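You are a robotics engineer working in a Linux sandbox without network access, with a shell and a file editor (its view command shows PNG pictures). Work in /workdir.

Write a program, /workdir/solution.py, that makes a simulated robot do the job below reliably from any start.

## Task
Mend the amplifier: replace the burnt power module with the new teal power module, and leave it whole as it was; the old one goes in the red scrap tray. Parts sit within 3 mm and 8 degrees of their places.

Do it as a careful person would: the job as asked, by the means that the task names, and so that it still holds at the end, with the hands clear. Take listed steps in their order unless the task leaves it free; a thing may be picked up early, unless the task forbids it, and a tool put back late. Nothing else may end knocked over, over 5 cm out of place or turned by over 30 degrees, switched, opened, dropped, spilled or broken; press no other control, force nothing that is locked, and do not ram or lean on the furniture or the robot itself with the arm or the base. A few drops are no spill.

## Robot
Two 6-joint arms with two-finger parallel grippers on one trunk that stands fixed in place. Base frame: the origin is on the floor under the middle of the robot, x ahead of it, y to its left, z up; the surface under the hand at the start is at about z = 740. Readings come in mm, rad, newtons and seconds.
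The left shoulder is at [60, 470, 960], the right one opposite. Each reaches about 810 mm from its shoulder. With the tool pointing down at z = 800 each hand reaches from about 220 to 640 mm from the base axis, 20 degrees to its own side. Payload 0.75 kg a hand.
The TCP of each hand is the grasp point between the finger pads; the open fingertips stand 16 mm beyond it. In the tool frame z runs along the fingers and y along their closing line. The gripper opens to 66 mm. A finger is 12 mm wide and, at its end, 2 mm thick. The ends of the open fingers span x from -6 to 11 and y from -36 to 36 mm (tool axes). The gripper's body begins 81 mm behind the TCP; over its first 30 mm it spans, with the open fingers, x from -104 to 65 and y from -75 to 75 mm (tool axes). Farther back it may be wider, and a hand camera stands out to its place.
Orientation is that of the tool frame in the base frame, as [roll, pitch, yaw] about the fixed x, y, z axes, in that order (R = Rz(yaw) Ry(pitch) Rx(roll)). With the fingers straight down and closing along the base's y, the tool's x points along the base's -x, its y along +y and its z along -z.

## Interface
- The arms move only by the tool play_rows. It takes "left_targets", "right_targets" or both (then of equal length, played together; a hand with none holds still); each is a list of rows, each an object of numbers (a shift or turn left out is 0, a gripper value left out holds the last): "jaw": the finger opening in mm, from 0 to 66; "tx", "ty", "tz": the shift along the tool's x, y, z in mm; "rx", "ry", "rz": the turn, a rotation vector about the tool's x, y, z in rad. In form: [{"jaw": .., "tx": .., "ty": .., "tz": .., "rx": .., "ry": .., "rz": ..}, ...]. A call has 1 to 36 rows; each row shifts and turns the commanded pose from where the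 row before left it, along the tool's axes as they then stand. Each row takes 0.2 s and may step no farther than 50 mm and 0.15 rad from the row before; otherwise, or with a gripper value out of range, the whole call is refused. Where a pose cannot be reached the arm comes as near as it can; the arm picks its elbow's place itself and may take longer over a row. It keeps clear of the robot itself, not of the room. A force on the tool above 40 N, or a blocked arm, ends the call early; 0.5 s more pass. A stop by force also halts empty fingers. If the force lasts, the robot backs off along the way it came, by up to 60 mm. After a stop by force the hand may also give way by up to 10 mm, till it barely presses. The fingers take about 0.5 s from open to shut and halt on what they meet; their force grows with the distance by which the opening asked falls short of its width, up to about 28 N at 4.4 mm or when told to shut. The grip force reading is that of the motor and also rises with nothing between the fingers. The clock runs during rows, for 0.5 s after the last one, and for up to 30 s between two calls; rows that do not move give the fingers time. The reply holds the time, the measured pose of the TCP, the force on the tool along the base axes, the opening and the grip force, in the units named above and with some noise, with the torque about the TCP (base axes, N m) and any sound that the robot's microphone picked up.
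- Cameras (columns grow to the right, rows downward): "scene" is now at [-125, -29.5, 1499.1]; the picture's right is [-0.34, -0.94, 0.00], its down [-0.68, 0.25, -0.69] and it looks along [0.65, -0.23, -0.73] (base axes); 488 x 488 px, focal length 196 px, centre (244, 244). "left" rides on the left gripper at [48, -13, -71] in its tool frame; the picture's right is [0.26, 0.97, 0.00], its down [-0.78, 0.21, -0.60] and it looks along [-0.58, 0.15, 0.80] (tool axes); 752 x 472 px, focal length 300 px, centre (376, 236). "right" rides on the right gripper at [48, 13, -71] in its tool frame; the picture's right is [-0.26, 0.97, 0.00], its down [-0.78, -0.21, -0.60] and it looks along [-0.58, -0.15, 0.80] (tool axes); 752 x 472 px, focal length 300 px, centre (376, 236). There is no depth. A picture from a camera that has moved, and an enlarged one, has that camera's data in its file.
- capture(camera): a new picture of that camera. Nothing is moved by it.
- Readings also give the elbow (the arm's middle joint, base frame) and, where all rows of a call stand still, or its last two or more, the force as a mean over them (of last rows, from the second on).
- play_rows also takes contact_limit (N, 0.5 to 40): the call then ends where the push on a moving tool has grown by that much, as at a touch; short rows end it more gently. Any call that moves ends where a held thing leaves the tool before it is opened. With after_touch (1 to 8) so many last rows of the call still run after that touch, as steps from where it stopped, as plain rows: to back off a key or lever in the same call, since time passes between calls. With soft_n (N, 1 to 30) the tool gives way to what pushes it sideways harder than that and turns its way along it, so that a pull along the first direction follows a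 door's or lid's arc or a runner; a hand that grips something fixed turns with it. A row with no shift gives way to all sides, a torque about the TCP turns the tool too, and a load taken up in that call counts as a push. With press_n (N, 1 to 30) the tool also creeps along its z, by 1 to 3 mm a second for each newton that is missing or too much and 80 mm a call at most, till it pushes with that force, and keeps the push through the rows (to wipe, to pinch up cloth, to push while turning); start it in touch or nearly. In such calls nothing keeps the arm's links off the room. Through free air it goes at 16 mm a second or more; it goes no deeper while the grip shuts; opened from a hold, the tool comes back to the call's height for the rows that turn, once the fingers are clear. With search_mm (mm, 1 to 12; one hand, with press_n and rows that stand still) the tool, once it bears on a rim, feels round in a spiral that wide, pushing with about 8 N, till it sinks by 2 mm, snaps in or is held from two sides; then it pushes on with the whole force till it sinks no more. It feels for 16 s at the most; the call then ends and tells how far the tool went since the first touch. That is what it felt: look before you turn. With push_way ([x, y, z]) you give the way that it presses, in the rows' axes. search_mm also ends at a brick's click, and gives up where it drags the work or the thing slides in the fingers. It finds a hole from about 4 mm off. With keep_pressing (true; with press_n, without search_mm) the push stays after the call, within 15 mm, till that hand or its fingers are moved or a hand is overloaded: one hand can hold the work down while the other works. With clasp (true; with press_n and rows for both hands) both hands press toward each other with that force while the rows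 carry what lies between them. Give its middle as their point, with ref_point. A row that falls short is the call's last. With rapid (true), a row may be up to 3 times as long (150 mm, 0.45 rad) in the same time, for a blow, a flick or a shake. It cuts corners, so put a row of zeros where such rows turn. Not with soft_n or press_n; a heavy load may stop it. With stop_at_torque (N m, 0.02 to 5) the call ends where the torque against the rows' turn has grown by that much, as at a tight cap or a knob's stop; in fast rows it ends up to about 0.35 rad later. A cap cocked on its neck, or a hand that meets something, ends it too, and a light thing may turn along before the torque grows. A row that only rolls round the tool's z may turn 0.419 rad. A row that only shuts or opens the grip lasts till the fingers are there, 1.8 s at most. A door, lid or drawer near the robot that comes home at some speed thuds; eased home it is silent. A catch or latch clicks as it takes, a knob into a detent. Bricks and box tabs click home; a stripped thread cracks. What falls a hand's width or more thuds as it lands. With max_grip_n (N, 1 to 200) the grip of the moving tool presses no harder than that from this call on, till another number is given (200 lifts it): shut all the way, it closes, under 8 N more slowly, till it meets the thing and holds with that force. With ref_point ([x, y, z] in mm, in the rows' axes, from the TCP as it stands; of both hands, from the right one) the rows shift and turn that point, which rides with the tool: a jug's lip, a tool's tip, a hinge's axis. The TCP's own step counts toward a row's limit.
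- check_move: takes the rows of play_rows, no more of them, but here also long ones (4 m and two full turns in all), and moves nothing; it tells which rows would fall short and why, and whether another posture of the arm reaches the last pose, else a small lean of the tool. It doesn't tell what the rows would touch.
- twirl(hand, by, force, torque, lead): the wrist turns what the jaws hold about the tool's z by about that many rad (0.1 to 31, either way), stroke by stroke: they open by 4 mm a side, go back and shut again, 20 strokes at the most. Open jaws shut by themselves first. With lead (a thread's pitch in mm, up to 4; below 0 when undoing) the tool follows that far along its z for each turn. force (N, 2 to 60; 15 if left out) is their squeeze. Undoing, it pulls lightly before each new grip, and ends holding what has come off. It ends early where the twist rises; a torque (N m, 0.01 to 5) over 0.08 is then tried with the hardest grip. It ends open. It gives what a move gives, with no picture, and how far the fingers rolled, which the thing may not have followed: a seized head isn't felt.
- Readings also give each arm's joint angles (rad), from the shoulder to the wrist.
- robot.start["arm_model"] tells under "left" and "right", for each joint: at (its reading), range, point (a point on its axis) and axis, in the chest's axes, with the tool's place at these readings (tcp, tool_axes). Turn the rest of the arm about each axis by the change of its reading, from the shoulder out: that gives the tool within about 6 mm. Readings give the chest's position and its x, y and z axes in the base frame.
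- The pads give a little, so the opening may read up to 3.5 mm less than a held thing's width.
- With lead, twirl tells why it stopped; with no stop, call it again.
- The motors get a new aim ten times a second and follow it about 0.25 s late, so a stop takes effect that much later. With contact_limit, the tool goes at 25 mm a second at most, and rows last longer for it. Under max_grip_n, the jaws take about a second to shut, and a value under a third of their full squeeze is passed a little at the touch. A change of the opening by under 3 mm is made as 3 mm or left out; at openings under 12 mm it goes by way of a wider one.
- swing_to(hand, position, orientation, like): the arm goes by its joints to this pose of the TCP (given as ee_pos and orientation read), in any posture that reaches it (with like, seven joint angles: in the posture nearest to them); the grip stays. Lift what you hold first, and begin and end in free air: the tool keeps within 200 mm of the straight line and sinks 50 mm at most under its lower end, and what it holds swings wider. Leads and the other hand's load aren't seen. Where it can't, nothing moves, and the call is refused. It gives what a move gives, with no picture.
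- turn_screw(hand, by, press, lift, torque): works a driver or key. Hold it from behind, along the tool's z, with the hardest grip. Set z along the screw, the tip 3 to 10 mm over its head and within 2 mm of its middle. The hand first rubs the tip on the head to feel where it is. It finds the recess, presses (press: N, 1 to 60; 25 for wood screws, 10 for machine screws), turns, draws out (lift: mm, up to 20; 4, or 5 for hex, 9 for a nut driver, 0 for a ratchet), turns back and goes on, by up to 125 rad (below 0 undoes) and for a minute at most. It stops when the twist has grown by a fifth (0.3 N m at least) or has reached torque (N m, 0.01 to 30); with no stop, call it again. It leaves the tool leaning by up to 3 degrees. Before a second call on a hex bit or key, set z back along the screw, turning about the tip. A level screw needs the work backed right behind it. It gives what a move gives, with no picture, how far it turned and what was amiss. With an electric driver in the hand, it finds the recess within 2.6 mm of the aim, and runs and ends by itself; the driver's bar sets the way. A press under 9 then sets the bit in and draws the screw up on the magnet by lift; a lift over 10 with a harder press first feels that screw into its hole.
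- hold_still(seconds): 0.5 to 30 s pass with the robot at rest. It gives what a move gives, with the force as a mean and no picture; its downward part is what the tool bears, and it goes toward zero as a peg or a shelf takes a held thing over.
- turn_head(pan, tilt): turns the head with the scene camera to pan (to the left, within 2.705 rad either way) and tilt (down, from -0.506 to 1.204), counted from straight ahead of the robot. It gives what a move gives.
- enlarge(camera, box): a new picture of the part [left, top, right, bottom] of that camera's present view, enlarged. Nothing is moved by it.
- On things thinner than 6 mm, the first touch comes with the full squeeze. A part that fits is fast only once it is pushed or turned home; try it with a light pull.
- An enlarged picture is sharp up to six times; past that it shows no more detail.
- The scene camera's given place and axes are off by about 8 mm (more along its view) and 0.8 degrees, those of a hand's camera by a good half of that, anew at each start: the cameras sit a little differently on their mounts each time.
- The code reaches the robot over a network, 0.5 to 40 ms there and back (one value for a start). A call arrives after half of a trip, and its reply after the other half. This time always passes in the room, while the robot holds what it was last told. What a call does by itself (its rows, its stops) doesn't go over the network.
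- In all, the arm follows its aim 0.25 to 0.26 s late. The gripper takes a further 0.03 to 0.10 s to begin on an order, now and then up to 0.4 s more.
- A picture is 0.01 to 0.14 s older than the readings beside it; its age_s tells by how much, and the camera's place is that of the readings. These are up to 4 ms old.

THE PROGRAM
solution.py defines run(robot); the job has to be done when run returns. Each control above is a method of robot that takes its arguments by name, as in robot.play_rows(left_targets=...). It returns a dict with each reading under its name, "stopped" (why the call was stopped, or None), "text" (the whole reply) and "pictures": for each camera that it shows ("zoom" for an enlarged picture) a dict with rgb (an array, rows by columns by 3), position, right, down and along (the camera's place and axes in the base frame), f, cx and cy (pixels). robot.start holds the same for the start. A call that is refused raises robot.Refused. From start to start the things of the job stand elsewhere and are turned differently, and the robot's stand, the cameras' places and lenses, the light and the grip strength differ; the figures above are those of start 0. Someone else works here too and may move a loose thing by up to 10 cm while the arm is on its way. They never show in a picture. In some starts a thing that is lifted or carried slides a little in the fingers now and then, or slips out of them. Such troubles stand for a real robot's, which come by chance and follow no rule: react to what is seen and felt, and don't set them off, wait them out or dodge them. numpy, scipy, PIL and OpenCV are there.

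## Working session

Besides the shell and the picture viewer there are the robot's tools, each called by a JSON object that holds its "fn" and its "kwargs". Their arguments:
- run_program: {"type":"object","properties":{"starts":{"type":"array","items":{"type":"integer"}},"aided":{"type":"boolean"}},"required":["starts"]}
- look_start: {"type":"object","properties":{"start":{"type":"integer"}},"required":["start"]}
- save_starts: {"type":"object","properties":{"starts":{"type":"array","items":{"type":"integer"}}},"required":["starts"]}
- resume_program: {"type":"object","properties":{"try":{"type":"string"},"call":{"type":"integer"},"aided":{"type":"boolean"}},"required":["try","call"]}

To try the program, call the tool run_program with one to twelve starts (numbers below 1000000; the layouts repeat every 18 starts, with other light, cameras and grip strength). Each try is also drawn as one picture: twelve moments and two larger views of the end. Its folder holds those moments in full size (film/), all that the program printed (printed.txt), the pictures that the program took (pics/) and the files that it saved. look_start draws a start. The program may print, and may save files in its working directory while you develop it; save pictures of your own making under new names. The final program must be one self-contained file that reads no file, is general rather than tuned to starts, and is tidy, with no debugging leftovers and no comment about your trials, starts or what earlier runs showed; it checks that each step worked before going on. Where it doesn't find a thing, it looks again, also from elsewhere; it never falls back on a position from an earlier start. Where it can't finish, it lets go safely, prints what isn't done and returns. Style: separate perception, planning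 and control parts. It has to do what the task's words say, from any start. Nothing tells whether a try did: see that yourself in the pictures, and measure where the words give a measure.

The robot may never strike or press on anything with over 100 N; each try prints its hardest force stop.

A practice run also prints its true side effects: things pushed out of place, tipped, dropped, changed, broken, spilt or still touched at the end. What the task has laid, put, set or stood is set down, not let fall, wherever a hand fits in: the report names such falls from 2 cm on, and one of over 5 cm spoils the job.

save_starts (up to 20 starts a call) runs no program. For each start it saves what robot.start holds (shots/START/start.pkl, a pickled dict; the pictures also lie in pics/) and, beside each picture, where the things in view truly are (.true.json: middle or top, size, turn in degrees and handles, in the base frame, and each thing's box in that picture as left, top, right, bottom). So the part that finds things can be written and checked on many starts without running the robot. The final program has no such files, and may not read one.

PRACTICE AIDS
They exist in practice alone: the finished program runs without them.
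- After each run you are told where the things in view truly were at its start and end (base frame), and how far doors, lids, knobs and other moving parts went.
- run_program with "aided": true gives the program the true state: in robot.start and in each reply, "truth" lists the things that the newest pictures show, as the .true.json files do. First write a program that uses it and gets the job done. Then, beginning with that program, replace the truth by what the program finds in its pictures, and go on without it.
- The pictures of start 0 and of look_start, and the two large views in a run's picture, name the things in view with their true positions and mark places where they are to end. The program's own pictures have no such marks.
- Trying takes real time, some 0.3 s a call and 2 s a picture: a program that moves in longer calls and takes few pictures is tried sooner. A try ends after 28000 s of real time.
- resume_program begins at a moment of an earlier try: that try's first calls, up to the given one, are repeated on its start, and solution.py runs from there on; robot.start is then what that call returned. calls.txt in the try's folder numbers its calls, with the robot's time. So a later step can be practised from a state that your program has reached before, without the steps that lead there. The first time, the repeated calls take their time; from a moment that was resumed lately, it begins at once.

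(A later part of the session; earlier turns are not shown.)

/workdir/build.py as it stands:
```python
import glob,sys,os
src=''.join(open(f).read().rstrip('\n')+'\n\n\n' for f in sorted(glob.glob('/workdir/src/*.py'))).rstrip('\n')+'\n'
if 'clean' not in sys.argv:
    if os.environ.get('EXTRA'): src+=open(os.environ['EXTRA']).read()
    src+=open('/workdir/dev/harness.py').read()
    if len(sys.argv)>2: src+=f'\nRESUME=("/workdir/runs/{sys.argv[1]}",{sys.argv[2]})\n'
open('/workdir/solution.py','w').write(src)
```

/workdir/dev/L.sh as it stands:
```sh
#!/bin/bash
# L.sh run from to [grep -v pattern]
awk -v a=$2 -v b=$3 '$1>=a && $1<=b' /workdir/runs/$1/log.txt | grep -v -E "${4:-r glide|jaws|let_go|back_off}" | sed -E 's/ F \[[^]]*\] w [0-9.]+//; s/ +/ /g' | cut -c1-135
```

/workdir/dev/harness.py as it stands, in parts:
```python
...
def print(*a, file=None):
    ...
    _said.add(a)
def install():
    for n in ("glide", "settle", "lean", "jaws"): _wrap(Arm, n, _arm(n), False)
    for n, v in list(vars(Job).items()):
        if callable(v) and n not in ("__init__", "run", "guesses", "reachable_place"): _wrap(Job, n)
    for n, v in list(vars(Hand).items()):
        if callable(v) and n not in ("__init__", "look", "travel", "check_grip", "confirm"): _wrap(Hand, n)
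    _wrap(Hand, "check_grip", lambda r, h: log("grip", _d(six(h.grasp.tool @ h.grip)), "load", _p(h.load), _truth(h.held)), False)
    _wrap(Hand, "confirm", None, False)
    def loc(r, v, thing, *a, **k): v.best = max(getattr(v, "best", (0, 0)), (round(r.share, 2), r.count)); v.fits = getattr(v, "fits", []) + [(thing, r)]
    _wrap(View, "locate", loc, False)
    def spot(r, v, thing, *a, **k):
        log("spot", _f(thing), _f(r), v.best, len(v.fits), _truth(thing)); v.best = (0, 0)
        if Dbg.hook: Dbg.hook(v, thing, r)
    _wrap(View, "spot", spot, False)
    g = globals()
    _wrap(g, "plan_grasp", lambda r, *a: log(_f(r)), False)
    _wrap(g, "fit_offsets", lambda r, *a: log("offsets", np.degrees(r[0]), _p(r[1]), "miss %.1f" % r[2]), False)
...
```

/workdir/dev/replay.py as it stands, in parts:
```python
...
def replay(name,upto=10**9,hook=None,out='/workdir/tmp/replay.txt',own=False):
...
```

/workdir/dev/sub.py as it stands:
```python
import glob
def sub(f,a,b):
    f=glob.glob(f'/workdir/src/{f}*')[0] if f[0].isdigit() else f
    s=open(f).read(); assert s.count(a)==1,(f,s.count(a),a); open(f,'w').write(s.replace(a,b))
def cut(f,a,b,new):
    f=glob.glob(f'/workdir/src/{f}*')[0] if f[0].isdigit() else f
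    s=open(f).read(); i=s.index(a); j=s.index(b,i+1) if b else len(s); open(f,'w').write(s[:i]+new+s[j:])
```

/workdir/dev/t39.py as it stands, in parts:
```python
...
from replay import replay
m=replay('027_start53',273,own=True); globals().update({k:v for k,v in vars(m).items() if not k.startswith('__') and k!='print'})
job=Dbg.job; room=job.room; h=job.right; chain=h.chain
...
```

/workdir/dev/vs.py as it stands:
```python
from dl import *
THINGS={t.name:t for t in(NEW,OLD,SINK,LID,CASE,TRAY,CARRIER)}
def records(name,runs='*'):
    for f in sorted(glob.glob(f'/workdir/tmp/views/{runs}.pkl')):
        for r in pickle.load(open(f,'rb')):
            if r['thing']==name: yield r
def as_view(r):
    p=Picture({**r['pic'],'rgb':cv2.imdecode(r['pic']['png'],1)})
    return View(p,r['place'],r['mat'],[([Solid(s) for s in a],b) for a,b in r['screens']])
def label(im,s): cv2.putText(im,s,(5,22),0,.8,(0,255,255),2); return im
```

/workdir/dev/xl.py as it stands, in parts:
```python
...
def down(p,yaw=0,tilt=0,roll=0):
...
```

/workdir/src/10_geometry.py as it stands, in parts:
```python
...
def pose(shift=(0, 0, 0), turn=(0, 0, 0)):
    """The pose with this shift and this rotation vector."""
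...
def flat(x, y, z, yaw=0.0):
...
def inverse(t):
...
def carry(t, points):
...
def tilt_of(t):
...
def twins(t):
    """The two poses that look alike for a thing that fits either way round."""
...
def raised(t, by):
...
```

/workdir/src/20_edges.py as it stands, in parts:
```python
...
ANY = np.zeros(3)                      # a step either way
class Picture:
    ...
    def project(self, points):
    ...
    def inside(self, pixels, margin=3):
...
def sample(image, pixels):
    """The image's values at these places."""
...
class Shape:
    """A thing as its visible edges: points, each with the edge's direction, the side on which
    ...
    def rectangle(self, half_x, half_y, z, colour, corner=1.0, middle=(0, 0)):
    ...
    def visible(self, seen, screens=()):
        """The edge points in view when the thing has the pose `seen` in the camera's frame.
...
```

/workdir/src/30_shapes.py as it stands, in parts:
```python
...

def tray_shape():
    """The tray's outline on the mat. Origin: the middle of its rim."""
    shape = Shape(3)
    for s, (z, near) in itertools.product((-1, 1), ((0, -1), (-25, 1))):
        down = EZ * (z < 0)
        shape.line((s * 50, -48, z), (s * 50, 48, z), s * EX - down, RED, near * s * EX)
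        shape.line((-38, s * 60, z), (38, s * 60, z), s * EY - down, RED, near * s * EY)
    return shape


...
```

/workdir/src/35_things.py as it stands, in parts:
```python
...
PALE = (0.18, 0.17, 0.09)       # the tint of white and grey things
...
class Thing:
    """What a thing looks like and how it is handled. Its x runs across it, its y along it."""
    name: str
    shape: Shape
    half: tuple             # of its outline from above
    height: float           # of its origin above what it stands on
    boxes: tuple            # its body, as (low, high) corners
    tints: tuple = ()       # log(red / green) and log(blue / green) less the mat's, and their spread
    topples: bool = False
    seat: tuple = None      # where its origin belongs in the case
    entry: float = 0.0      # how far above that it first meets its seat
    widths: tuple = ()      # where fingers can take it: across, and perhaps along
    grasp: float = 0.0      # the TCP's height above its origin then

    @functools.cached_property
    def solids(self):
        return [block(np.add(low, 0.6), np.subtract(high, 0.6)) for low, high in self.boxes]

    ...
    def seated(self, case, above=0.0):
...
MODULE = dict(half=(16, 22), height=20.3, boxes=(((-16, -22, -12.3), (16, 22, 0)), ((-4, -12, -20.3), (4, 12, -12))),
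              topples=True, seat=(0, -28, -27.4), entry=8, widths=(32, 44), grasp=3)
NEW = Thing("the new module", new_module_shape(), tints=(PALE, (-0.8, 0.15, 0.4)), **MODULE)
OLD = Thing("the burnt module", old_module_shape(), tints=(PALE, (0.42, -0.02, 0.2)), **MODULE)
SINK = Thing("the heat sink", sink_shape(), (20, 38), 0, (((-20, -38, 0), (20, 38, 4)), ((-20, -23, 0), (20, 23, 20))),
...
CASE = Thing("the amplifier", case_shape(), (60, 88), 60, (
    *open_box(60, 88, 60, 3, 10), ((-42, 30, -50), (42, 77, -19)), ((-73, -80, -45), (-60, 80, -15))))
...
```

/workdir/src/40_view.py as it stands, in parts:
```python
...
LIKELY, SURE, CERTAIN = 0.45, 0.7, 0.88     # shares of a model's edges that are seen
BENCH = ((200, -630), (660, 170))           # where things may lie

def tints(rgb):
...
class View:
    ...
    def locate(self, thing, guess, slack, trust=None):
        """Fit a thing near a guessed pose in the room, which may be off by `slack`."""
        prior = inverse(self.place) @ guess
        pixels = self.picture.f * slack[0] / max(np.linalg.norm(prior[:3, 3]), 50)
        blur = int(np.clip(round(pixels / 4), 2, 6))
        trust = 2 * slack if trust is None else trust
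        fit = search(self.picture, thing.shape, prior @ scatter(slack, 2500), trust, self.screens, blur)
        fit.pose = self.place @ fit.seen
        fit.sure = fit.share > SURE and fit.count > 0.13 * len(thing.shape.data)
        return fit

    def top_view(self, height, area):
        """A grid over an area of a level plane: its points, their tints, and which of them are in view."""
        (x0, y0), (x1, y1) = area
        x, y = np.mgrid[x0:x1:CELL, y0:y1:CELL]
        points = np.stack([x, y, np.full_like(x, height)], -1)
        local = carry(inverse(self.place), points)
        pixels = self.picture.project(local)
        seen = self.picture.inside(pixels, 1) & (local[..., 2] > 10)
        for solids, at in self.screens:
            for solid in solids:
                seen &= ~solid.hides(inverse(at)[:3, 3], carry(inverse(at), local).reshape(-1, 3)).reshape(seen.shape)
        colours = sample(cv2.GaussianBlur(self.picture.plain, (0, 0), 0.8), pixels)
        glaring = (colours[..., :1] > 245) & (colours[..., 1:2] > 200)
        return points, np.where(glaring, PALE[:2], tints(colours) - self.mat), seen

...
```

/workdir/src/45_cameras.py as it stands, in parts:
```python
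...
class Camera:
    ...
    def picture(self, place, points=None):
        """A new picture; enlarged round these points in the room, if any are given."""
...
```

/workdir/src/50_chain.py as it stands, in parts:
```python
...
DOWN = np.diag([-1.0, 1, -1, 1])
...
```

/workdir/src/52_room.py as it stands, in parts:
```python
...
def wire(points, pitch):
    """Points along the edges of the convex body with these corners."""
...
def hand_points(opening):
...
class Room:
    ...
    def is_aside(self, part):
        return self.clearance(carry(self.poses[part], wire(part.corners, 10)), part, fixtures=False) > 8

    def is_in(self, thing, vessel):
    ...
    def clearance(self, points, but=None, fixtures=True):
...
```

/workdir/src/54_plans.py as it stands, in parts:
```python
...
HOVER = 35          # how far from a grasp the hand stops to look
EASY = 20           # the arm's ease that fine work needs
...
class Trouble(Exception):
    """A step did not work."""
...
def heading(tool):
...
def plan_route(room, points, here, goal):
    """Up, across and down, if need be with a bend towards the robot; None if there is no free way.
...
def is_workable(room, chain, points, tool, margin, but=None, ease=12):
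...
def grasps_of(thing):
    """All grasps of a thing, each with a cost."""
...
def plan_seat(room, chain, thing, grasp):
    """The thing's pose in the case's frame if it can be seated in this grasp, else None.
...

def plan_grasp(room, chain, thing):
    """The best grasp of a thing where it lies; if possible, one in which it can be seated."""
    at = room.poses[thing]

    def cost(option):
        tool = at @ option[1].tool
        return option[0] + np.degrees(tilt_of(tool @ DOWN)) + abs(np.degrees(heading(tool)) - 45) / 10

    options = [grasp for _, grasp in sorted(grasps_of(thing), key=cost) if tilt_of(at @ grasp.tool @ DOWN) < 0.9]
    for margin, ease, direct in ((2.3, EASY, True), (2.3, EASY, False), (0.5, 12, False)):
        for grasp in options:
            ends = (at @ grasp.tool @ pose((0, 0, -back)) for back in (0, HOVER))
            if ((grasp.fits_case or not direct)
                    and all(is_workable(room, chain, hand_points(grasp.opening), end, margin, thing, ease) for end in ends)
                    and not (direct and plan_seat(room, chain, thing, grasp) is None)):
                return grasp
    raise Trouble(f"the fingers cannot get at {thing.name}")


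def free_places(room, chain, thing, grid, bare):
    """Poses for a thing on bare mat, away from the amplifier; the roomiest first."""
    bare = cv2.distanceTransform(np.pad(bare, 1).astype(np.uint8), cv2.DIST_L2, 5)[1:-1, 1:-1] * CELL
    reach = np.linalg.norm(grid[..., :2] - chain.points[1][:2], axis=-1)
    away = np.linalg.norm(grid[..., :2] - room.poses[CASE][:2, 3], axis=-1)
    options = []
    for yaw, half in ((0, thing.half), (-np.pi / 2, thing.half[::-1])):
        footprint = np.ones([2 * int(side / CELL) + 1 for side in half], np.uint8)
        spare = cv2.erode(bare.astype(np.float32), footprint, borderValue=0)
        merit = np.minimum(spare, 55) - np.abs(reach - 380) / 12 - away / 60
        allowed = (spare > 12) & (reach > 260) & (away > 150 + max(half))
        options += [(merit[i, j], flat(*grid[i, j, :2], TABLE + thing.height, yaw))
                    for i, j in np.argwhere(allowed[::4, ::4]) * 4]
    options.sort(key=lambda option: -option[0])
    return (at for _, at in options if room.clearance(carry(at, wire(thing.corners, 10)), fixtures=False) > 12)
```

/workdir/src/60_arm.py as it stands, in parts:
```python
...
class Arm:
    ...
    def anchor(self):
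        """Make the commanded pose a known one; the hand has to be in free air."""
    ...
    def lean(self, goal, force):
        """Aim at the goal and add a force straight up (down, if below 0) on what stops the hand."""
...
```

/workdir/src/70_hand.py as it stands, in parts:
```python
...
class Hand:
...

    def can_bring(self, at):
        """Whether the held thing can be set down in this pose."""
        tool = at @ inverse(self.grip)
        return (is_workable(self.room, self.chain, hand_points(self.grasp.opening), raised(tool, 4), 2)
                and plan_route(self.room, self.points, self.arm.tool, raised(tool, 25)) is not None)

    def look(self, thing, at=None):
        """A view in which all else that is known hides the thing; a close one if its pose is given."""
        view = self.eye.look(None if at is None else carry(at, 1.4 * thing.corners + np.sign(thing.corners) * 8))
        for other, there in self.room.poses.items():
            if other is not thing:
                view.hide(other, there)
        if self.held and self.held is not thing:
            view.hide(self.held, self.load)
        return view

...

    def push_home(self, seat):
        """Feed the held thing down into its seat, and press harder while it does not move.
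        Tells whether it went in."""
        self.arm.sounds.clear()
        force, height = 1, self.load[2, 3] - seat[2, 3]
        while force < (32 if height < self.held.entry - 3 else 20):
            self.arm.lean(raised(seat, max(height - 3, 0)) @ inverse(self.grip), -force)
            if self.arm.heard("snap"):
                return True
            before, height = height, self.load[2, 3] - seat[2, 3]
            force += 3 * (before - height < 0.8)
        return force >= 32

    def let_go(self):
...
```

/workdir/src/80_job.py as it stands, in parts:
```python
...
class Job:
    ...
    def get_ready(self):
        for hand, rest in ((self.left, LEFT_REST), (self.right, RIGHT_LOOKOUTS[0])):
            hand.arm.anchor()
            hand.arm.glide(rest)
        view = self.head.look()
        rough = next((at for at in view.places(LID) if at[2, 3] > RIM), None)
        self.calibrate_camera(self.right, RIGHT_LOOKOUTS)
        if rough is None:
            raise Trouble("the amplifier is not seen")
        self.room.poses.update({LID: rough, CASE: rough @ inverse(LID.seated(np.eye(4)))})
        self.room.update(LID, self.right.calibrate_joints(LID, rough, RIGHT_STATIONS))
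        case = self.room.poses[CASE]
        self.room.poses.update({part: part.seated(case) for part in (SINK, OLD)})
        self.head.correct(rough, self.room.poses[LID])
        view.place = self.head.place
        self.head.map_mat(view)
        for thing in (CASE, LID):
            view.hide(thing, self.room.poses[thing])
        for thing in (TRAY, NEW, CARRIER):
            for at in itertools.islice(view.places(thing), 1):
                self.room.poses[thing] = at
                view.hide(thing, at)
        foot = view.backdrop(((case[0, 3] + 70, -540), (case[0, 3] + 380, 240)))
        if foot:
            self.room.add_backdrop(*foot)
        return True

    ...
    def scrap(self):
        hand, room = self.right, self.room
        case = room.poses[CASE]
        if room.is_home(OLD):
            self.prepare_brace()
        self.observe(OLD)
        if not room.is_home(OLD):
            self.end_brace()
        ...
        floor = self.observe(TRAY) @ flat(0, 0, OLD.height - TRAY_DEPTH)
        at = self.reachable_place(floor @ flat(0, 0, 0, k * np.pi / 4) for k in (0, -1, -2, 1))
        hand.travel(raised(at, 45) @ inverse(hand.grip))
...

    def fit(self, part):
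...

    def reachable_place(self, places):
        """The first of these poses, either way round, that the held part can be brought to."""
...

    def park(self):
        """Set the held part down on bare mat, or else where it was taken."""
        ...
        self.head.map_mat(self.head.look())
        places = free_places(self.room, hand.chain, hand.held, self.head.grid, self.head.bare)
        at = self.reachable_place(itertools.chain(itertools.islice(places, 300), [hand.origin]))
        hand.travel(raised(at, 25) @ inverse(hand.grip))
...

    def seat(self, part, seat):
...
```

View /workdir/tmp/m.png

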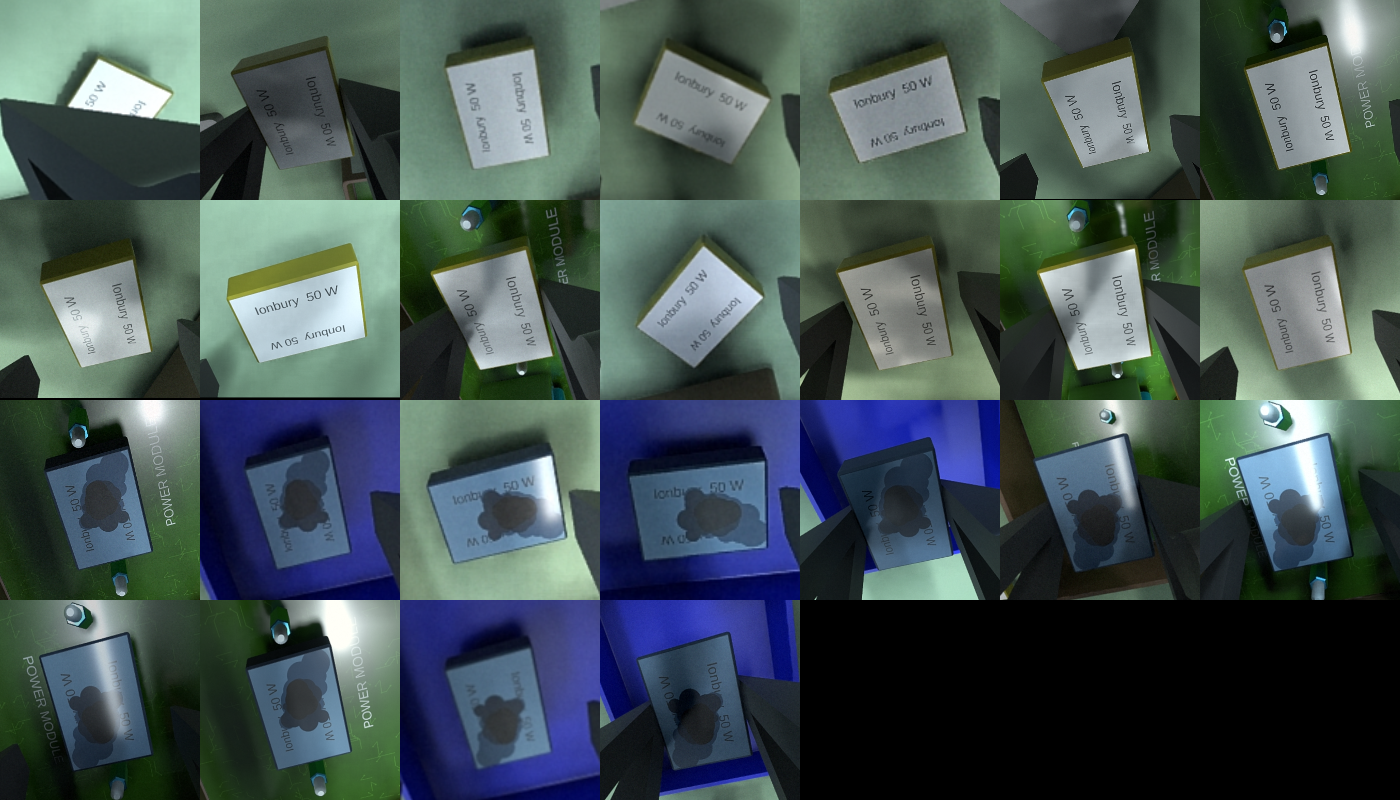

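View /workdir/tmp/m2.png

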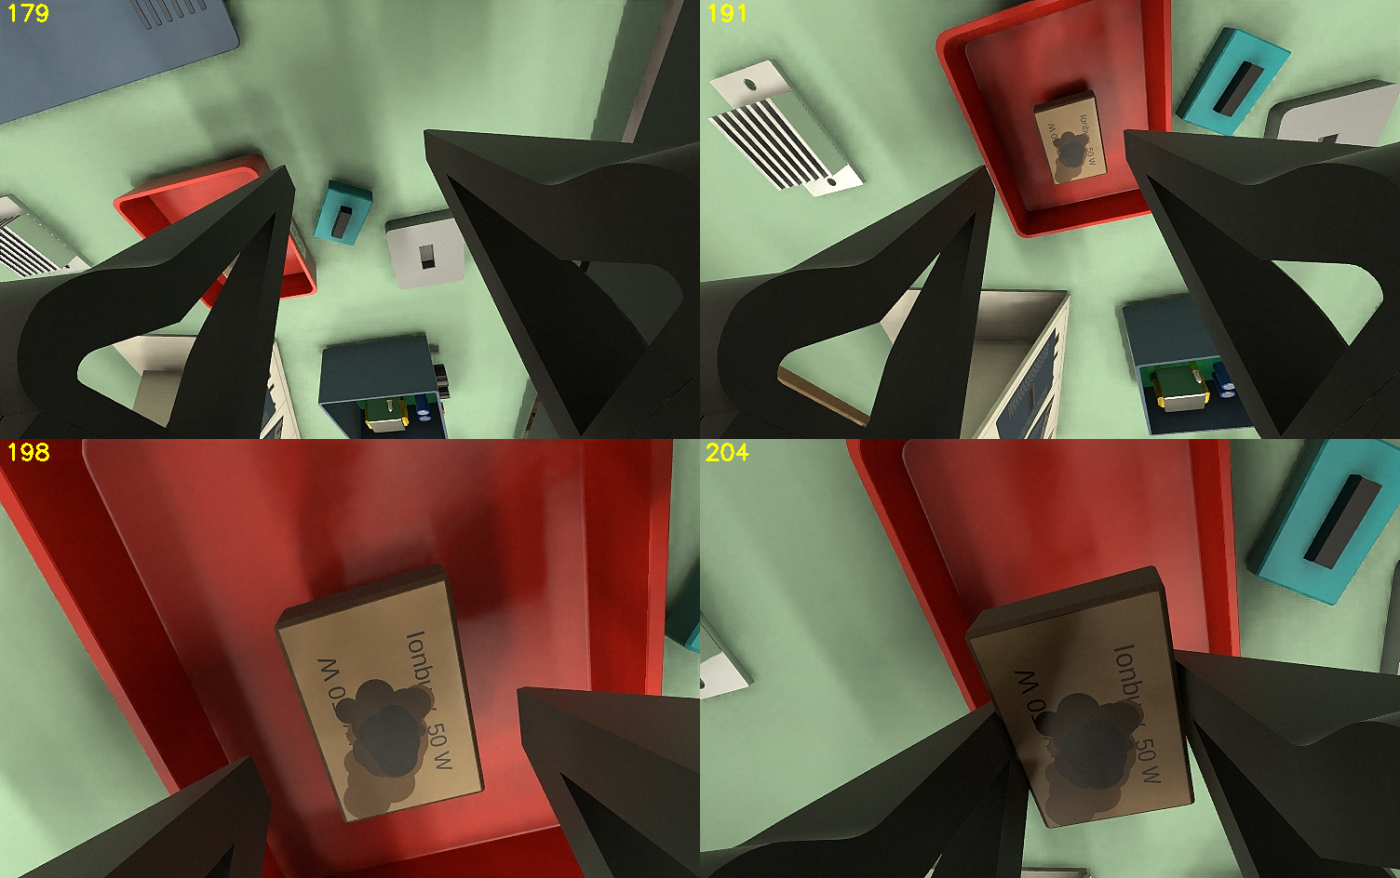

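```bash
cd /workdir; cat > dev/t41.py <<'E'
from vs import *
def warmth(v,at):
    seen=inverse(v.place)@at
    rows=OLD.shape.visible(seen,v.screens)
    px=v.picture.project(carry(seen,rows[:,0]-2*rows[:,2])); px=px[v.picture.inside(px)]
    t=tints(sample(v.picture.plain,px))-v.mat
    return np.median(t[:,0]-t[:,1])
for name in (NEW.name,OLD.name):
    out=[]
    for r in records(name):
        if r['sure'] and r['n']>25:
            v=as_view(r); out.append((warmth(v,r['pose']),r['held'],r['run'],r['n'],r['camera']))
    out.sort(key=lambda o:o[0],reverse=name==NEW.name)
    print(name,len(out),np.percentile([o[0] for o in out],[0,5,50,95,100]).round(3).tolist()); 
    for o in out[:4]: print('  %.3f'%o[0],*o[1:])
E
PYTHONPATH=$PYTHONPATH:dev:. python3 dev/t41.py
```

```text
the new module 164 [-0.103, -0.065, 0.033, 0.055, 0.076]
  0.076 False 026_start37 170 right
  0.068 True 026_start37 173 right
  0.064 True 026_start36 175 right
  0.062 False 026_start36 164 right
the burnt module 118 [0.27, 0.307, 0.407, 0.43, 0.466]
  0.270 False 026_start38 99 right
  0.274 False 024_start16 108 right
  0.284 False 024_start16 101 right
  0.284 True 026_start38 136 right
```

```bash
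cd /workdir; cat > tmp/p.py <<'E'
from sub import *
sub('30','''def tray_shape():''','''def label_shape():
    """A ring of points just inside the edge of a module's label."""
    shape = Shape(2)
    shape.rectangle(13, 19, 0, ANY)
    return shape


def tray_shape():''')
sub('35','''    topples: bool = False
''','''    browned: bool = None    # whether its label is, if it has one
    topples: bool = False
''')
sub('35','''tints=(PALE, (-0.8, 0.15, 0.4)), **MODULE''','''tints=(PALE, (-0.8, 0.15, 0.4)), browned=False, **MODULE''')
sub('35','''tints=(PALE, (0.42, -0.02, 0.2)), **MODULE''','''tints=(PALE, (0.42, -0.02, 0.2)), browned=True, **MODULE''')
sub('40','''BENCH = ((200''','''LABEL = label_shape()
BENCH = ((200''')
sub('40','''        fit.pose = self.place @ fit.seen
''','''        fit.pose = self.place @ fit.seen
        if thing.browned is not None and thing.browned != self.is_browned(fit.seen):
            fit.share = 0.0
''')
sub('40','''    def top_view(self''','''    def is_browned(self, seen):
        """Whether the label of a module with this pose in the camera's frame is brown rather than white."""
        pixels = self.picture.project(carry(seen, LABEL.visible(seen, self.screens)[:, 0]))
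        colours = tints(sample(self.picture.plain, pixels)) - self.mat
        return 2 * np.sum(colours[:, 0] - colours[:, 1] > 0.17) > len(pixels)

    def top_view(self''')
sub('52','''        return self.clearance(carry(self.poses[part], wire(part.corners, 10)), part, fixtures=False) > 8''',
'''        outline = carry(self.poses[part], wire(part.corners, 10))
        return not self.is_in(part, CASE) and self.clearance(outline, part, fixtures=False) > 8''')
cut('54','def plan_grasp','def free_places','''def can_take(room, chain, thing, at, grasp, margin=2.3, ease=EASY):
    ends = (at @ grasp.tool @ pose((0, 0, -back)) for back in (0, HOVER))
    return all(is_workable(room, chain, hand_points(grasp.opening), end, margin, thing, ease) for end in ends)


def plan_grasp(room, chain, thing):
    """The best grasp of a thing where it lies; if possible, one in which it can be seated."""
    at = room.poses[thing]

    def cost(option):
        tool = at @ option[1].tool
        return option[0] + np.degrees(tilt_of(tool @ DOWN)) + abs(np.degrees(heading(tool)) - 45) / 10

    options = [grasp for _, grasp in sorted(grasps_of(thing), key=cost) if tilt_of(at @ grasp.tool @ DOWN) < 0.9]
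    direct = [grasp for grasp in options if plan_seat(room, chain, thing, grasp) is not None]
    for grasps, margin, ease in ((direct, 2.3, EASY), (direct, 2.3, 15), (options, 2.3, EASY), (options, 0.5, 12)):
        for grasp in grasps:
            if can_take(room, chain, thing, at, grasp, margin, ease):
                return grasp
    raise Trouble(f"the fingers cannot get at {thing.name}")


def handy_twin(at, grip):
    """The way round in which a thing held like this is easier to set down."""
    return min(twins(at), key=lambda twin: abs(heading(twin @ inverse(grip)) - np.pi / 4))


def plan_parking(room, chain, thing, grip, grid, bare):
    """Places for a held thing; first those from which one grasp takes it to its seat."""
    places = [handy_twin(at, grip) for at in itertools.islice(free_places(room, chain, thing, grid, bare), 300)]
    direct = [grasp for _, grasp in grasps_of(thing) if plan_seat(room, chain, thing, grasp) is not None]
    yield from (at for at in places if any(can_take(room, chain, thing, at, grasp, ease=EASY + 3) for grasp in direct))
    yield from places


''')
sub('80','''        at = self.reachable_place(floor @ flat(0, 0, 0, k * np.pi / 4) for k in (0, -1, -2, 1))''',
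'''        at = hand.first_reachable(handy_twin(floor @ flat(0, 0, 0, k * np.pi / 4), hand.grip) for k in (0, -1, -2, 1))''')
cut('80','    def reachable_place','    def park','')
sub('80','''        places = free_places(self.room, hand.chain, hand.held, self.head.grid, self.head.bare)
        at = self.reachable_place(itertools.chain(itertools.islice(places, 300), [hand.origin]))''',
'''        places = plan_parking(self.room, hand.chain, hand.held, hand.grip, self.head.grid, self.head.bare)
        at = hand.first_reachable(itertools.chain(places, [hand.origin]))''')
cut('70','    def can_bring','    def look','''    def first_reachable(self, places):
        """The first of these poses in which the held thing can be set down."""
        for at in places:
            tool = at @ inverse(self.grip)
            if (is_workable(self.room, self.chain, hand_points(self.grasp.opening), raised(tool, 4), 2)
                    and plan_route(self.room, self.points, self.arm.tool, raised(tool, 25)) is not None):
                return at
        raise Trouble(f"there is no place within reach for {self.held.name}")

''')
sub('70','''    def push_home''','''    def set_down(self):
        """Lower the load right where it is till it rests on something, and let go."""
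        start, drop = self.arm.tool, 0
        while start[2, 3] - self.arm.tool[2, 3] > drop - 10:
            drop += 4
            self.arm.lean(raised(start, -drop), -2)
        self.let_go()

    def push_home''')
sub('80','''            hand.arm.anchor()
            self.park()
        elif hand.held:''','''            hand.arm.anchor()
            with contextlib.suppress(Trouble):
                self.park()
        if hand.is_holding:
            hand.set_down()
        elif hand.held:''')
sub('dev/harness.py','"look", "travel", "check_grip", "confirm")','"look", "travel", "check_grip", "confirm", "first_reachable")')
E
PYTHONPATH=$PYTHONPATH:dev:. python3 tmp/p.py; python3 build.py; sed -i 's/own=True/own=False/; s/,273,/,70,/' dev/t39.py; cat > dev/t43.py <<'E'
import sys,time,numpy as np
from replay import replay
t=time.time()
m=replay(sys.argv[1],int(sys.argv[2])); print(time.time()-t)
E
PYTHONPATH=$PYTHONPATH:dev:. python3 dev/t43.py 026_start37 44; tail -12 tmp/replay.txt | cut -c1-150
```

```text
replay: stop
9.375710010528564
  36     r jaws [465.8 -29.1 825.7 y90.7 t15.3] miss  F [ 4  2 -2] w 13.4
  36    unplug 12
  37     r lean 3 [465.8 -29.2 825.6 y90.7 t15.3] miss -0.0 0.1 0.1 0.0 0.0 -0.0 F [ 7  7 -3] w 13.4
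  38     r lean 6 [466.2 -28.8 828.2 y90.7 t15.5] miss -0.4 -0.3 -2.4 -0.2 0.2 0.0 F [ 3  1 -8] w 13.4 pop
  38    lift T[465.8 -29.1 825.7 y90.7 t15.3]
  39     r glide [463.9 -30.2 858.0 y90.6 t14.8] miss 1.9 1.1 7.7 0.5 -0.7 0.0 F [ -1  -2 -10] w 13.4
  40     grip 0.0 -0.4 -1.8 -0.3 -0.0 -0.2 load [463.7 -31.0 834.2 y0.5 t0.8] true(453 -31 843 y0 t1)
  40   park
  42    r glide [442.4 -492.7 799.6 y0.2 t15.9] miss -42.4 13.3 -2.4 -0.5 0.4 90.0 F [3 1 5] w 13.4
  43    grip -0.0 -0.5 -1.9 -0.3 0.1 -0.2 load [441.9 -492.7 775.8 y-89.9 t0.6] true(429 -491 783 y-90 t0)
  43    lower_onto [400.0 -480.0 748.4 y0.0 t0.0]
  45 cpu 10.732368406
```

{"fn": "run_program", "kwargs": {"starts": [56,57,58,59,60,61,62,63,64,65,66,67], "aided": true}}

```text
start 56: the program ran to its end; ended at 320 s after 280 calls; force stops 0; side effects: none; picture: runs/028_start56/film.png
truly, at the start (base frame, mm): teal power module middle [420.0, -188.0, 750.0], turned -107.0 degrees; amplifier lid middle [405.0, -30.0, 810.0], turned -90.0 degrees; red scrap tray top [475.0, -300.0, 744.0], turned -90.0 degrees; amplifier middle [399.0, -30.0, 770.0], turned -90.0 degrees; module carrier middle [335.0, -245.0, 746.0], turned -90.0 degrees; red scrap tray middle [475.0, -300.0, 753.0], turned -90.0 degrees; leaflet middle [655.0, -100.0, 873.0], turned -91.0 degrees
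truly, at the end (base frame, mm): heat sink middle [408.0, -57.0, 782.0], turned -89.0 degrees; amplifier lid middle [407.0, -29.0, 810.0], turned -89.0 degrees; burnt power module middle [478.0, -296.0, 754.0], turned 90.0 degrees; red scrap tray top [475.0, -300.0, 744.0], turned -90.0 degrees; module carrier middle [335.0, -245.0, 746.0], turned -90.0 degrees; red scrap tray middle [475.0, -300.0, 753.0], turned -90.0 degrees; amplifier middle [401.0, -29.0, 770.0], turned -89.0 degrees
The amplifier is mended.

start 57: the program ran to its end; ended at 312 s after 268 calls; force stops 0; side effects: none; picture: runs/028_start57/film.png
truly, at the start (base frame, mm): teal power module middle [419.0, -162.0, 750.0], turned -146.0 degrees; amplifier lid middle [455.0, -30.0, 810.0], turned -90.0 degrees; red scrap tray top [525.0, -300.0, 744.0], turned -90.0 degrees; amplifier middle [449.0, -30.0, 770.0], turned -90.0 degrees; red scrap tray middle [525.0, -300.0, 753.0], turned -90.0 degrees; module carrier middle [385.0, -245.0, 746.0], turned -90.0 degrees
truly, at the end (base frame, mm): heat sink middle [457.0, -58.0, 782.0], turned -89.0 degrees; amplifier lid middle [456.0, -30.0, 810.0], turned -89.0 degrees; burnt power module middle [529.0, -296.0, 754.0], turned 90.0 degrees; red scrap tray top [525.0, -300.0, 744.0], turned -90.0 degrees; module carrier middle [385.0, -245.0, 746.0], turned -90.0 degrees; red scrap tray middle [525.0, -300.0, 753.0], turned -90.0 degrees; amplifier middle [450.0, -30.0, 770.0], turned -89.0 degrees
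The amplifier is mended.

start 58: the program ran to its end; ended at 346 s after 293 calls; force stops 0; side effects: none; picture: runs/028_start58/film.png
truly, at the start (base frame, mm): teal power module middle [288.0, -157.0, 750.0], turned 135.0 degrees; amplifier lid middle [405.0, -30.0, 810.0], turned -90.0 degrees; red scrap tray top [475.0, -300.0, 744.0], turned -90.0 degrees; amplifier middle [399.0, -30.0, 770.0], turned -90.0 degrees; red scrap tray middle [475.0, -300.0, 753.0], turned -90.0 degrees; module carrier middle [335.0, -245.0, 746.0], turned -90.0 degrees; leaflet middle [685.0, -87.0, 873.0], turned -94.0 degrees
truly, at the end (base frame, mm): teal power module middle [406.0, -58.0, 762.0], turned -90.0 degrees; heat sink middle [406.0, -57.0, 782.0], turned -89.0 degrees; amplifier lid middle [406.0, -29.0, 810.0], turned -90.0 degrees; burnt power module middle [477.0, -293.0, 754.0], turned 90.0 degrees; red scrap tray top [475.0, -300.0, 744.0], turned -90.0 degrees; module carrier middle [335.0, -245.0, 746.0], turned -90.0 degrees; red scrap tray middle [475.0, -300.0, 753.0], turned -90.0 degrees; amplifier middle [400.0, -29.0, 770.0], turned -89.0 degrees
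The amplifier is mended.

start 59: the program ran to its end; ended at 361 s after 307 calls; force stops 0; side effects: none; picture: runs/028_start59/film.png
truly, at the start (base frame, mm): teal power module middle [283.0, -154.0, 750.0], turned 26.0 degrees; amplifier lid middle [405.0, -30.0, 810.0], turned -90.0 degrees; red scrap tray top [475.0, -300.0, 744.0], turned -90.0 degrees; module carrier middle [335.0, -245.0, 746.0], turned -90.0 degrees; red scrap tray middle [475.0, -300.0, 753.0], turned -90.0 degrees; amplifier middle [399.0, -30.0, 770.0], turned -90.0 degrees; leaflet middle [703.0, -77.0, 873.0], turned -79.0 degrees
truly, at the end (base frame, mm): heat sink middle [409.0, -57.0, 782.0], turned -88.0 degrees; amplifier lid middle [408.0, -29.0, 810.0], turned -88.0 degrees; burnt power module middle [478.0, -294.0, 754.0], turned 90.0 degrees; red scrap tray top [475.0, -300.0, 744.0], turned -90.0 degrees; module carrier middle [335.0, -245.0, 746.0], turned -90.0 degrees; red scrap tray middle [475.0, -300.0, 753.0], turned -90.0 degrees; amplifier middle [402.0, -30.0, 770.0], turned -88.0 degrees
put the burnt module in the scrap tray: the amplifier was not seen at one place from several sides
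The amplifier is mended.

start 60: the program ran to its end; ended at 348 s after 296 calls; force stops 0; side effects: none; picture: runs/028_start60/film.png
truly, at the start (base frame, mm): teal power module middle [428.0, -198.0, 750.0], turned -10.0 degrees; amplifier lid middle [405.0, -30.0, 810.0], turned -90.0 degrees; red scrap tray top [475.0, -300.0, 744.0], turned -90.0 degrees; amplifier middle [399.0, -30.0, 770.0], turned -90.0 degrees; module carrier middle [335.0, -245.0, 746.0], turned -90.0 degrees; red scrap tray middle [475.0, -300.0, 753.0], turned -90.0 degrees; leaflet middle [721.0, -83.0, 873.0], turned -105.0 degrees
truly, at the end (base frame, mm): heat sink middle [407.0, -57.0, 782.0], turned -89.0 degrees; amplifier lid middle [407.0, -29.0, 810.0], turned -89.0 degrees; burnt power module middle [476.0, -296.0, 754.0], turned 90.0 degrees; red scrap tray top [476.0, -300.0, 744.0], turned -90.0 degrees; module carrier middle [335.0, -245.0, 746.0], turned -90.0 degrees; red scrap tray middle [476.0, -300.0, 753.0], turned -90.0 degrees; amplifier middle [401.0, -29.0, 770.0], turned -89.0 degrees
The amplifier is mended.

start 61: the program ran to its end; ended at 368 s after 310 calls; force stops 0; side effects: none; picture: runs/028_start61/film.png
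truly, at the start (base frame, mm): teal power module middle [340.0, -178.0, 750.0], turned 98.0 degrees; amplifier lid middle [405.0, -30.0, 810.0], turned -90.0 degrees; red scrap tray top [475.0, -300.0, 744.0], turned -90.0 degrees; amplifier middle [399.0, -30.0, 770.0], turned -90.0 degrees; module carrier middle [290.0, -208.0, 746.0], turned -101.0 degrees; red scrap tray middle [475.0, -300.0, 753.0], turned -90.0 degrees; leaflet middle [646.0, -5.0, 873.0], turned -87.0 degrees
truly, at the end (base frame, mm): teal power module middle [407.0, -58.0, 762.0], turned 91.0 degrees; heat sink middle [407.0, -58.0, 782.0], turned -89.0 degrees; amplifier lid middle [406.0, -30.0, 810.0], turned -89.0 degrees; burnt power module middle [476.0, -297.0, 754.0], turned 90.0 degrees; red scrap tray top [475.0, -300.0, 744.0], turned -90.0 degrees; red scrap tray middle [475.0, -300.0, 753.0], turned -90.0 degrees; module carrier middle [290.0, -208.0, 746.0], turned -101.0 degrees; amplifier middle [400.0, -30.0, 770.0], turned -89.0 degrees
The amplifier is mended.

start 62: the program ran to its end; ended at 327 s after 283 calls; force stops 0; side effects: none; picture: runs/028_start62/film.png
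truly, at the start (base frame, mm): teal power module middle [338.0, -309.0, 750.0], turned 79.0 degrees; amplifier lid middle [405.0, -30.0, 810.0], turned -90.0 degrees; red scrap tray top [475.0, -300.0, 744.0], turned -90.0 degrees; amplifier middle [399.0, -30.0, 770.0], turned -90.0 degrees; leaflet middle [627.0, 79.0, 873.0], turned -77.0 degrees; module carrier middle [335.0, -245.0, 746.0], turned -90.0 degrees; red scrap tray middle [475.0, -300.0, 753.0], turned -90.0 degrees
truly, at the end (base frame, mm): teal power module middle [406.0, -58.0, 762.0], turned 90.0 degrees; heat sink middle [406.0, -58.0, 782.0], turned -89.0 degrees; amplifier lid middle [406.0, -30.0, 810.0], turned -90.0 degrees; burnt power module middle [480.0, -295.0, 754.0], turned 90.0 degrees; red scrap tray top [475.0, -300.0, 744.0], turned -90.0 degrees; module carrier middle [335.0, -245.0, 746.0], turned -90.0 degrees; red scrap tray middle [475.0, -300.0, 753.0], turned -90.0 degrees; amplifier middle [400.0, -30.0, 770.0], turned -90.0 degrees
The amplifier is mended.

start 63: the program ran to its end; ended at 453 s after 379 calls; force stops 0; side effects: none; picture: runs/028_start63/film.png
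truly, at the start (base frame, mm): teal power module middle [314.0, -347.0, 750.0], turned 61.0 degrees; amplifier lid middle [355.0, -30.0, 810.0], turned -90.0 degrees; red scrap tray top [425.0, -300.0, 744.0], turned -90.0 degrees; amplifier middle [349.0, -30.0, 770.0], turned -90.0 degrees; red scrap tray middle [425.0, -300.0, 753.0], turned -90.0 degrees; module carrier middle [285.0, -245.0, 746.0], turned -90.0 degrees; leaflet middle [611.0, 26.0, 873.0], turned -106.0 degrees
truly, at the end (base frame, mm): teal power module middle [357.0, -58.0, 762.0], turned 91.0 degrees; heat sink middle [357.0, -58.0, 782.0], turned -89.0 degrees; amplifier lid middle [356.0, -30.0, 810.0], turned -89.0 degrees; burnt power module middle [427.0, -296.0, 754.0], turned 90.0 degrees; red scrap tray top [425.0, -300.0, 744.0], turned -90.0 degrees; red scrap tray middle [425.0, -300.0, 753.0], turned -90.0 degrees; module carrier middle [285.0, -245.0, 746.0], turned -90.0 degrees; amplifier middle [350.0, -30.0, 770.0], turned -89.0 degrees
refit the heat sink: the heat sink is no longer seen where it was
refit the heat sink: a pose is out of the arm's reach
refit the heat sink: there is no free way for the hand
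The amplifier is mended.

start 64: the program ran to its end; ended at 345 s after 303 calls; force stops 0; side effects: none; picture: runs/028_start64/film.png
truly, at the start (base frame, mm): teal power module middle [529.0, -176.0, 750.0], turned -93.0 degrees; amplifier lid middle [455.0, -30.0, 810.0], turned -90.0 degrees; red scrap tray top [525.0, -300.0, 744.0], turned -90.0 degrees; module carrier middle [385.0, -245.0, 746.0], turned -90.0 degrees; amplifier middle [449.0, -30.0, 770.0], turned -90.0 degrees; red scrap tray middle [525.0, -300.0, 753.0], turned -90.0 degrees
truly, at the end (base frame, mm): heat sink middle [457.0, -57.0, 782.0], turned -89.0 degrees; amplifier lid middle [456.0, -29.0, 810.0], turned -89.0 degrees; burnt power module middle [531.0, -294.0, 754.0], turned 90.0 degrees; red scrap tray top [525.0, -300.0, 744.0], turned -90.0 degrees; module carrier middle [385.0, -245.0, 746.0], turned -90.0 degrees; red scrap tray middle [525.0, -300.0, 753.0], turned -90.0 degrees; amplifier middle [450.0, -29.0, 770.0], turned -89.0 degrees
The amplifier is mended.

start 65: the program ran to its end; ended at 430 s after 373 calls; force stops 0; side effects: none; picture: runs/028_start65/film.png
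truly, at the start (base frame, mm): teal power module middle [281.0, -169.0, 750.0], turned 140.0 degrees; amplifier lid middle [355.0, -30.0, 810.0], turned -90.0 degrees; red scrap tray top [425.0, -300.0, 744.0], turned -90.0 degrees; amplifier middle [349.0, -30.0, 770.0], turned -90.0 degrees; module carrier middle [285.0, -245.0, 746.0], turned -90.0 degrees; red scrap tray middle [425.0, -300.0, 753.0], turned -90.0 degrees; leaflet middle [674.0, -9.0, 873.0], turned -93.0 degrees
truly, at the end (base frame, mm): teal power module middle [360.0, -54.0, 762.0], turned 91.0 degrees; heat sink middle [360.0, -54.0, 782.0], turned -88.0 degrees; amplifier lid middle [359.0, -26.0, 810.0], turned -89.0 degrees; burnt power module middle [426.0, -297.0, 754.0], turned 90.0 degrees; red scrap tray top [425.0, -300.0, 744.0], turned -90.0 degrees; red scrap tray middle [425.0, -300.0, 753.0], turned -90.0 degrees; module carrier middle [285.0, -245.0, 746.0], turned -90.0 degrees; amplifier middle [353.0, -26.0, 770.0], turned -89.0 degrees
take off the heat sink: stopped in row 5 (right hand): the held thing left the tool; the commanded pose is now the measured one
take off the heat sink: the heat sink does not come loose
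put the burnt module in the scrap tray: the amplifier has been moved
The amplifier is mended.

start 66: the program ran to its end; ended at 364 s after 310 calls; force stops 0; side effects: none; picture: runs/028_start66/film.png
truly, at the start (base frame, mm): teal power module middle [289.0, -129.0, 750.0], turned 25.0 degrees; amplifier lid middle [405.0, -30.0, 810.0], turned -90.0 degrees; red scrap tray top [475.0, -300.0, 744.0], turned -90.0 degrees; red scrap tray middle [475.0, -300.0, 753.0], turned -90.0 degrees; amplifier middle [399.0, -30.0, 770.0], turned -90.0 degrees; module carrier middle [335.0, -245.0, 746.0], turned -90.0 degrees; leaflet middle [651.0, -81.0, 873.0], turned -93.0 degrees
truly, at the end (base frame, mm): teal power module middle [405.0, -58.0, 762.0], turned 90.0 degrees; heat sink middle [405.0, -58.0, 782.0], turned -90.0 degrees; amplifier lid middle [405.0, -30.0, 810.0], turned -90.0 degrees; burnt power module middle [475.0, -296.0, 754.0], turned 90.0 degrees; red scrap tray top [475.0, -300.0, 744.0], turned -90.0 degrees; module carrier middle [335.0, -245.0, 746.0], turned -90.0 degrees; red scrap tray middle [475.0, -300.0, 753.0], turned -90.0 degrees; amplifier middle [399.0, -30.0, 770.0], turned -90.0 degrees
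put the burnt module in the scrap tray: a pose is out of the arm's reach
The amplifier is mended.

start 67: the program ran to its end; ended at 331 s after 289 calls; force stops 0; side effects: none; picture: runs/028_start67/film.png
truly, at the start (base frame, mm): teal power module middle [397.0, -172.0, 752.0], turned 54.0 degrees; amplifier lid middle [455.0, -30.0, 810.0], turned -90.0 degrees; red scrap tray top [525.0, -300.0, 744.0], turned -90.0 degrees; amplifier middle [449.0, -30.0, 770.0], turned -90.0 degrees; module carrier middle [362.0, -219.0, 746.0], turned -88.0 degrees; red scrap tray middle [525.0, -300.0, 753.0], turned -90.0 degrees
truly, at the end (base frame, mm): teal power module middle [454.0, -61.0, 762.0], turned 91.0 degrees; heat sink middle [454.0, -60.0, 782.0], turned -89.0 degrees; amplifier lid middle [454.0, -32.0, 810.0], turned -90.0 degrees; burnt power module middle [531.0, -294.0, 754.0], turned 90.0 degrees; red scrap tray top [525.0, -300.0, 744.0], turned -90.0 degrees; module carrier middle [362.0, -219.0, 746.0], turned -88.0 degrees; red scrap tray middle [525.0, -300.0, 753.0], turned -90.0 degrees; amplifier middle [448.0, -32.0, 770.0], turned -89.0 degrees
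The amplifier is mended.
```

```bash
cd /workdir; grep '!!' runs/028_*/log.txt | cut -c1-150; dev/L.sh 028_start65 58 130 'jaws|let_go|back_off|xx' | head -90
```

```text
runs/028_start59/log.txt:  92     !! calibrate_joints Trouble('the amplifier was not seen at one place from several sides')
runs/028_start63/log.txt: 197     !! confirm Trouble('the heat sink is no longer seen where it was')
runs/028_start63/log.txt: 215    !! glide Trouble("a pose is out of the arm's reach")
runs/028_start63/log.txt: 243    !! seat Trouble('there is no free way for the hand')
runs/028_start63/log.txt: 283    !! seat Trouble('there is no free way for the hand')
runs/028_start65/log.txt:  75     !! glide Trouble('stopped in row 5 (right hand): the held thing left the tool; the commanded pose is now the measure
runs/028_start65/log.txt: 108     !! unplug Trouble('the heat sink does not come loose')
runs/028_start65/log.txt: 167   !! scrap Trouble('the amplifier has been moved')
runs/028_start66/log.txt: 102     !! glide Trouble("a pose is out of the arm's reach")
 58 r glide [359.0 -53.1 798.9 y90.0 t0.7] miss -2.0 -4.3 -4.5 -0.6 0.4 -0.3
 65 r settle [356.6 -57.9 793.7 y89.6 t0.6] miss 0.4 0.4 0.7 0.4 -0.5 0.1 True
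 66 spot heat sink [357.1 -59.9 772.3 y-0.3 t0.3] (0.95, 283) 1 true(355 -58 782 y0 t0)
 72 r settle [357.4 -56.8 793.3 y89.6 t0.6] miss -0.3 -0.2 0.5 0.5 -0.3 0.1 True
 73 unplug 12
 74 r lean 3 [357.2 -56.1 796.3 y89.6 t0.4] miss -0.0 -0.5 -3.0 -0.1 0.1 0.0 pop
 74 lift T[357.2 -56.6 793.3 y89.6 t0.6]
 75 !! glide Trouble('stopped in row 5 (right hand): the held thing left the tool; the commanded pose is now the measured one')
 75 recover
 75 end_brace
 77 r glide [357.1 -52.4 881.0 y89.7 t1.3] miss 0.0 -3.1 -13.6 -1.4 1.0 0.0
 78 r glide [357.1 -51.4 885.9 y89.8 t1.8] miss 0.1 -1.0 -4.9 -0.4 0.3 -0.1
 79 set_aside heat sink
 79 observe heat sink
 80 r glide [358.4 -86.0 835.2 y90.1 t0.2] miss -1.8 -1.7 3.4 0.2 -0.0 -0.1
 81 spot heat sink [357.4 -60.3 774.4 y-0.2 t0.2] (0.97, 279) 2 true(355 -58 783 y0 t0)
 81 pick heat sink
 81 grasp[0.0 2.8 21.5 y90.0 t0.0] w40 o54 True
 81 close_on heat sink grasp[0.0 2.8 21.5 y90.0 t0.0] w40 o54 True
 83 r glide [357.1 -61.2 828.6 y89.6 t0.6] miss 0.3 3.7 2.3 0.4 -0.4 0.1
 84 spot heat sink [357.2 -60.0 773.8 y-0.2 t0.3] (0.91, 285) 1 true(355 -58 783 y0 t0)
 85 r settle [357.8 -57.2 831.1 y89.6 t0.1] miss -0.6 0.1 -0.8 0.1 0.1 0.2 True
 86 r glide [358.8 -53.6 798.4 y90.1 t0.7] miss -1.6 -3.5 -3.1 -0.6 0.2 -0.3
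 94 r settle [356.8 -57.6 794.4 y89.7 t0.3] miss 0.4 0.5 0.9 0.2 -0.2 0.1 True
 95 spot heat sink [357.3 -59.7 773.5 y-0.2 t0.3] (0.94, 283) 1 true(355 -58 783 y0 t0)
 103 r settle [358.2 -56.7 794.2 y90.0 t0.2] miss -0.9 -0.2 0.8 0.2 0.0 -0.2 False
 104 unplug 12
 105 r lean 3 [358.1 -56.5 794.7 y89.7 t0.3] miss -0.1 -0.2 -0.8 0.1 0.0 -0.1
 106 r lean 6 [358.0 -56.4 795.1 y89.7 t0.3] miss -0.1 -0.3 -1.2 0.0 -0.2 -0.1
 107 r lean 9 [357.8 -56.6 795.6 y89.7 t0.3] miss 0.1 -0.1 -1.7 0.0 -0.2 -0.1
 108 r lean 12 [359.0 -55.4 797.9 y89.7 t0.2] miss -1.1 -1.3 -4.0 -0.2 0.1 -0.1
 108 !! unplug Trouble('the heat sink does not come loose')
 108 recover
 111 r glide [357.7 -58.5 826.1 y89.8 t0.9] miss 1.2 3.0 6.8 0.8 -0.5 0.0
 111 end_brace
 112 r glide [356.9 -59.8 835.8 y89.8 t0.9] miss 0.9 1.2 3.0 0.0 -0.1 0.0
 113 set_aside heat sink
 113 observe heat sink
 114 r glide [359.4 -84.6 853.5 y89.8 t0.2] miss -1.2 -2.6 -1.2 0.0 -0.1 0.2
 115 spot heat sink [359.4 -58.8 774.8 y-0.1 t0.2] (0.98, 245) 1 true(357 -56 783 y0 t0)
 115 pick heat sink
 115 grasp[0.0 2.8 21.5 y90.0 t0.0] w40 o54 True
 115 close_on heat sink grasp[0.0 2.8 21.5 y90.0 t0.0] w40 o54 True
 117 r glide [360.0 -59.4 832.1 y89.9 t0.3] miss -0.6 3.4 -0.8 0.2 -0.1 -0.0
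 118 spot heat sink [359.5 -58.4 773.7 y-0.1 t0.4] (0.93, 296) 1 true(357 -56 783 y0 t0)
 119 r settle [360.2 -55.6 830.9 y90.0 t0.1] miss -0.7 0.1 -0.7 0.0 0.1 -0.1 True
 120 r glide [360.6 -53.2 799.0 y90.0 t0.9] miss -1.1 -2.4 -3.8 -0.7 0.5 -0.1
 125 r settle [359.7 -55.4 794.5 y89.9 t0.3] miss -0.2 -0.2 0.7 0.3 -0.1 -0.0 True
 126 spot heat sink [359.2 -58.1 773.9 y-0.2 t0.4] (0.93, 283) 1 true(357 -56 783 y0 t0)
 128 r settle [359.3 -55.6 794.3 y89.6 t0.5] miss -0.0 0.3 1.1 0.5 -0.2 0.2 True
 129 unplug 12
 130 r lean 3 [359.4 -55.5 794.8 y89.8 t0.5] miss -0.1 0.1 -0.6 0.1 0.1 0.0
```

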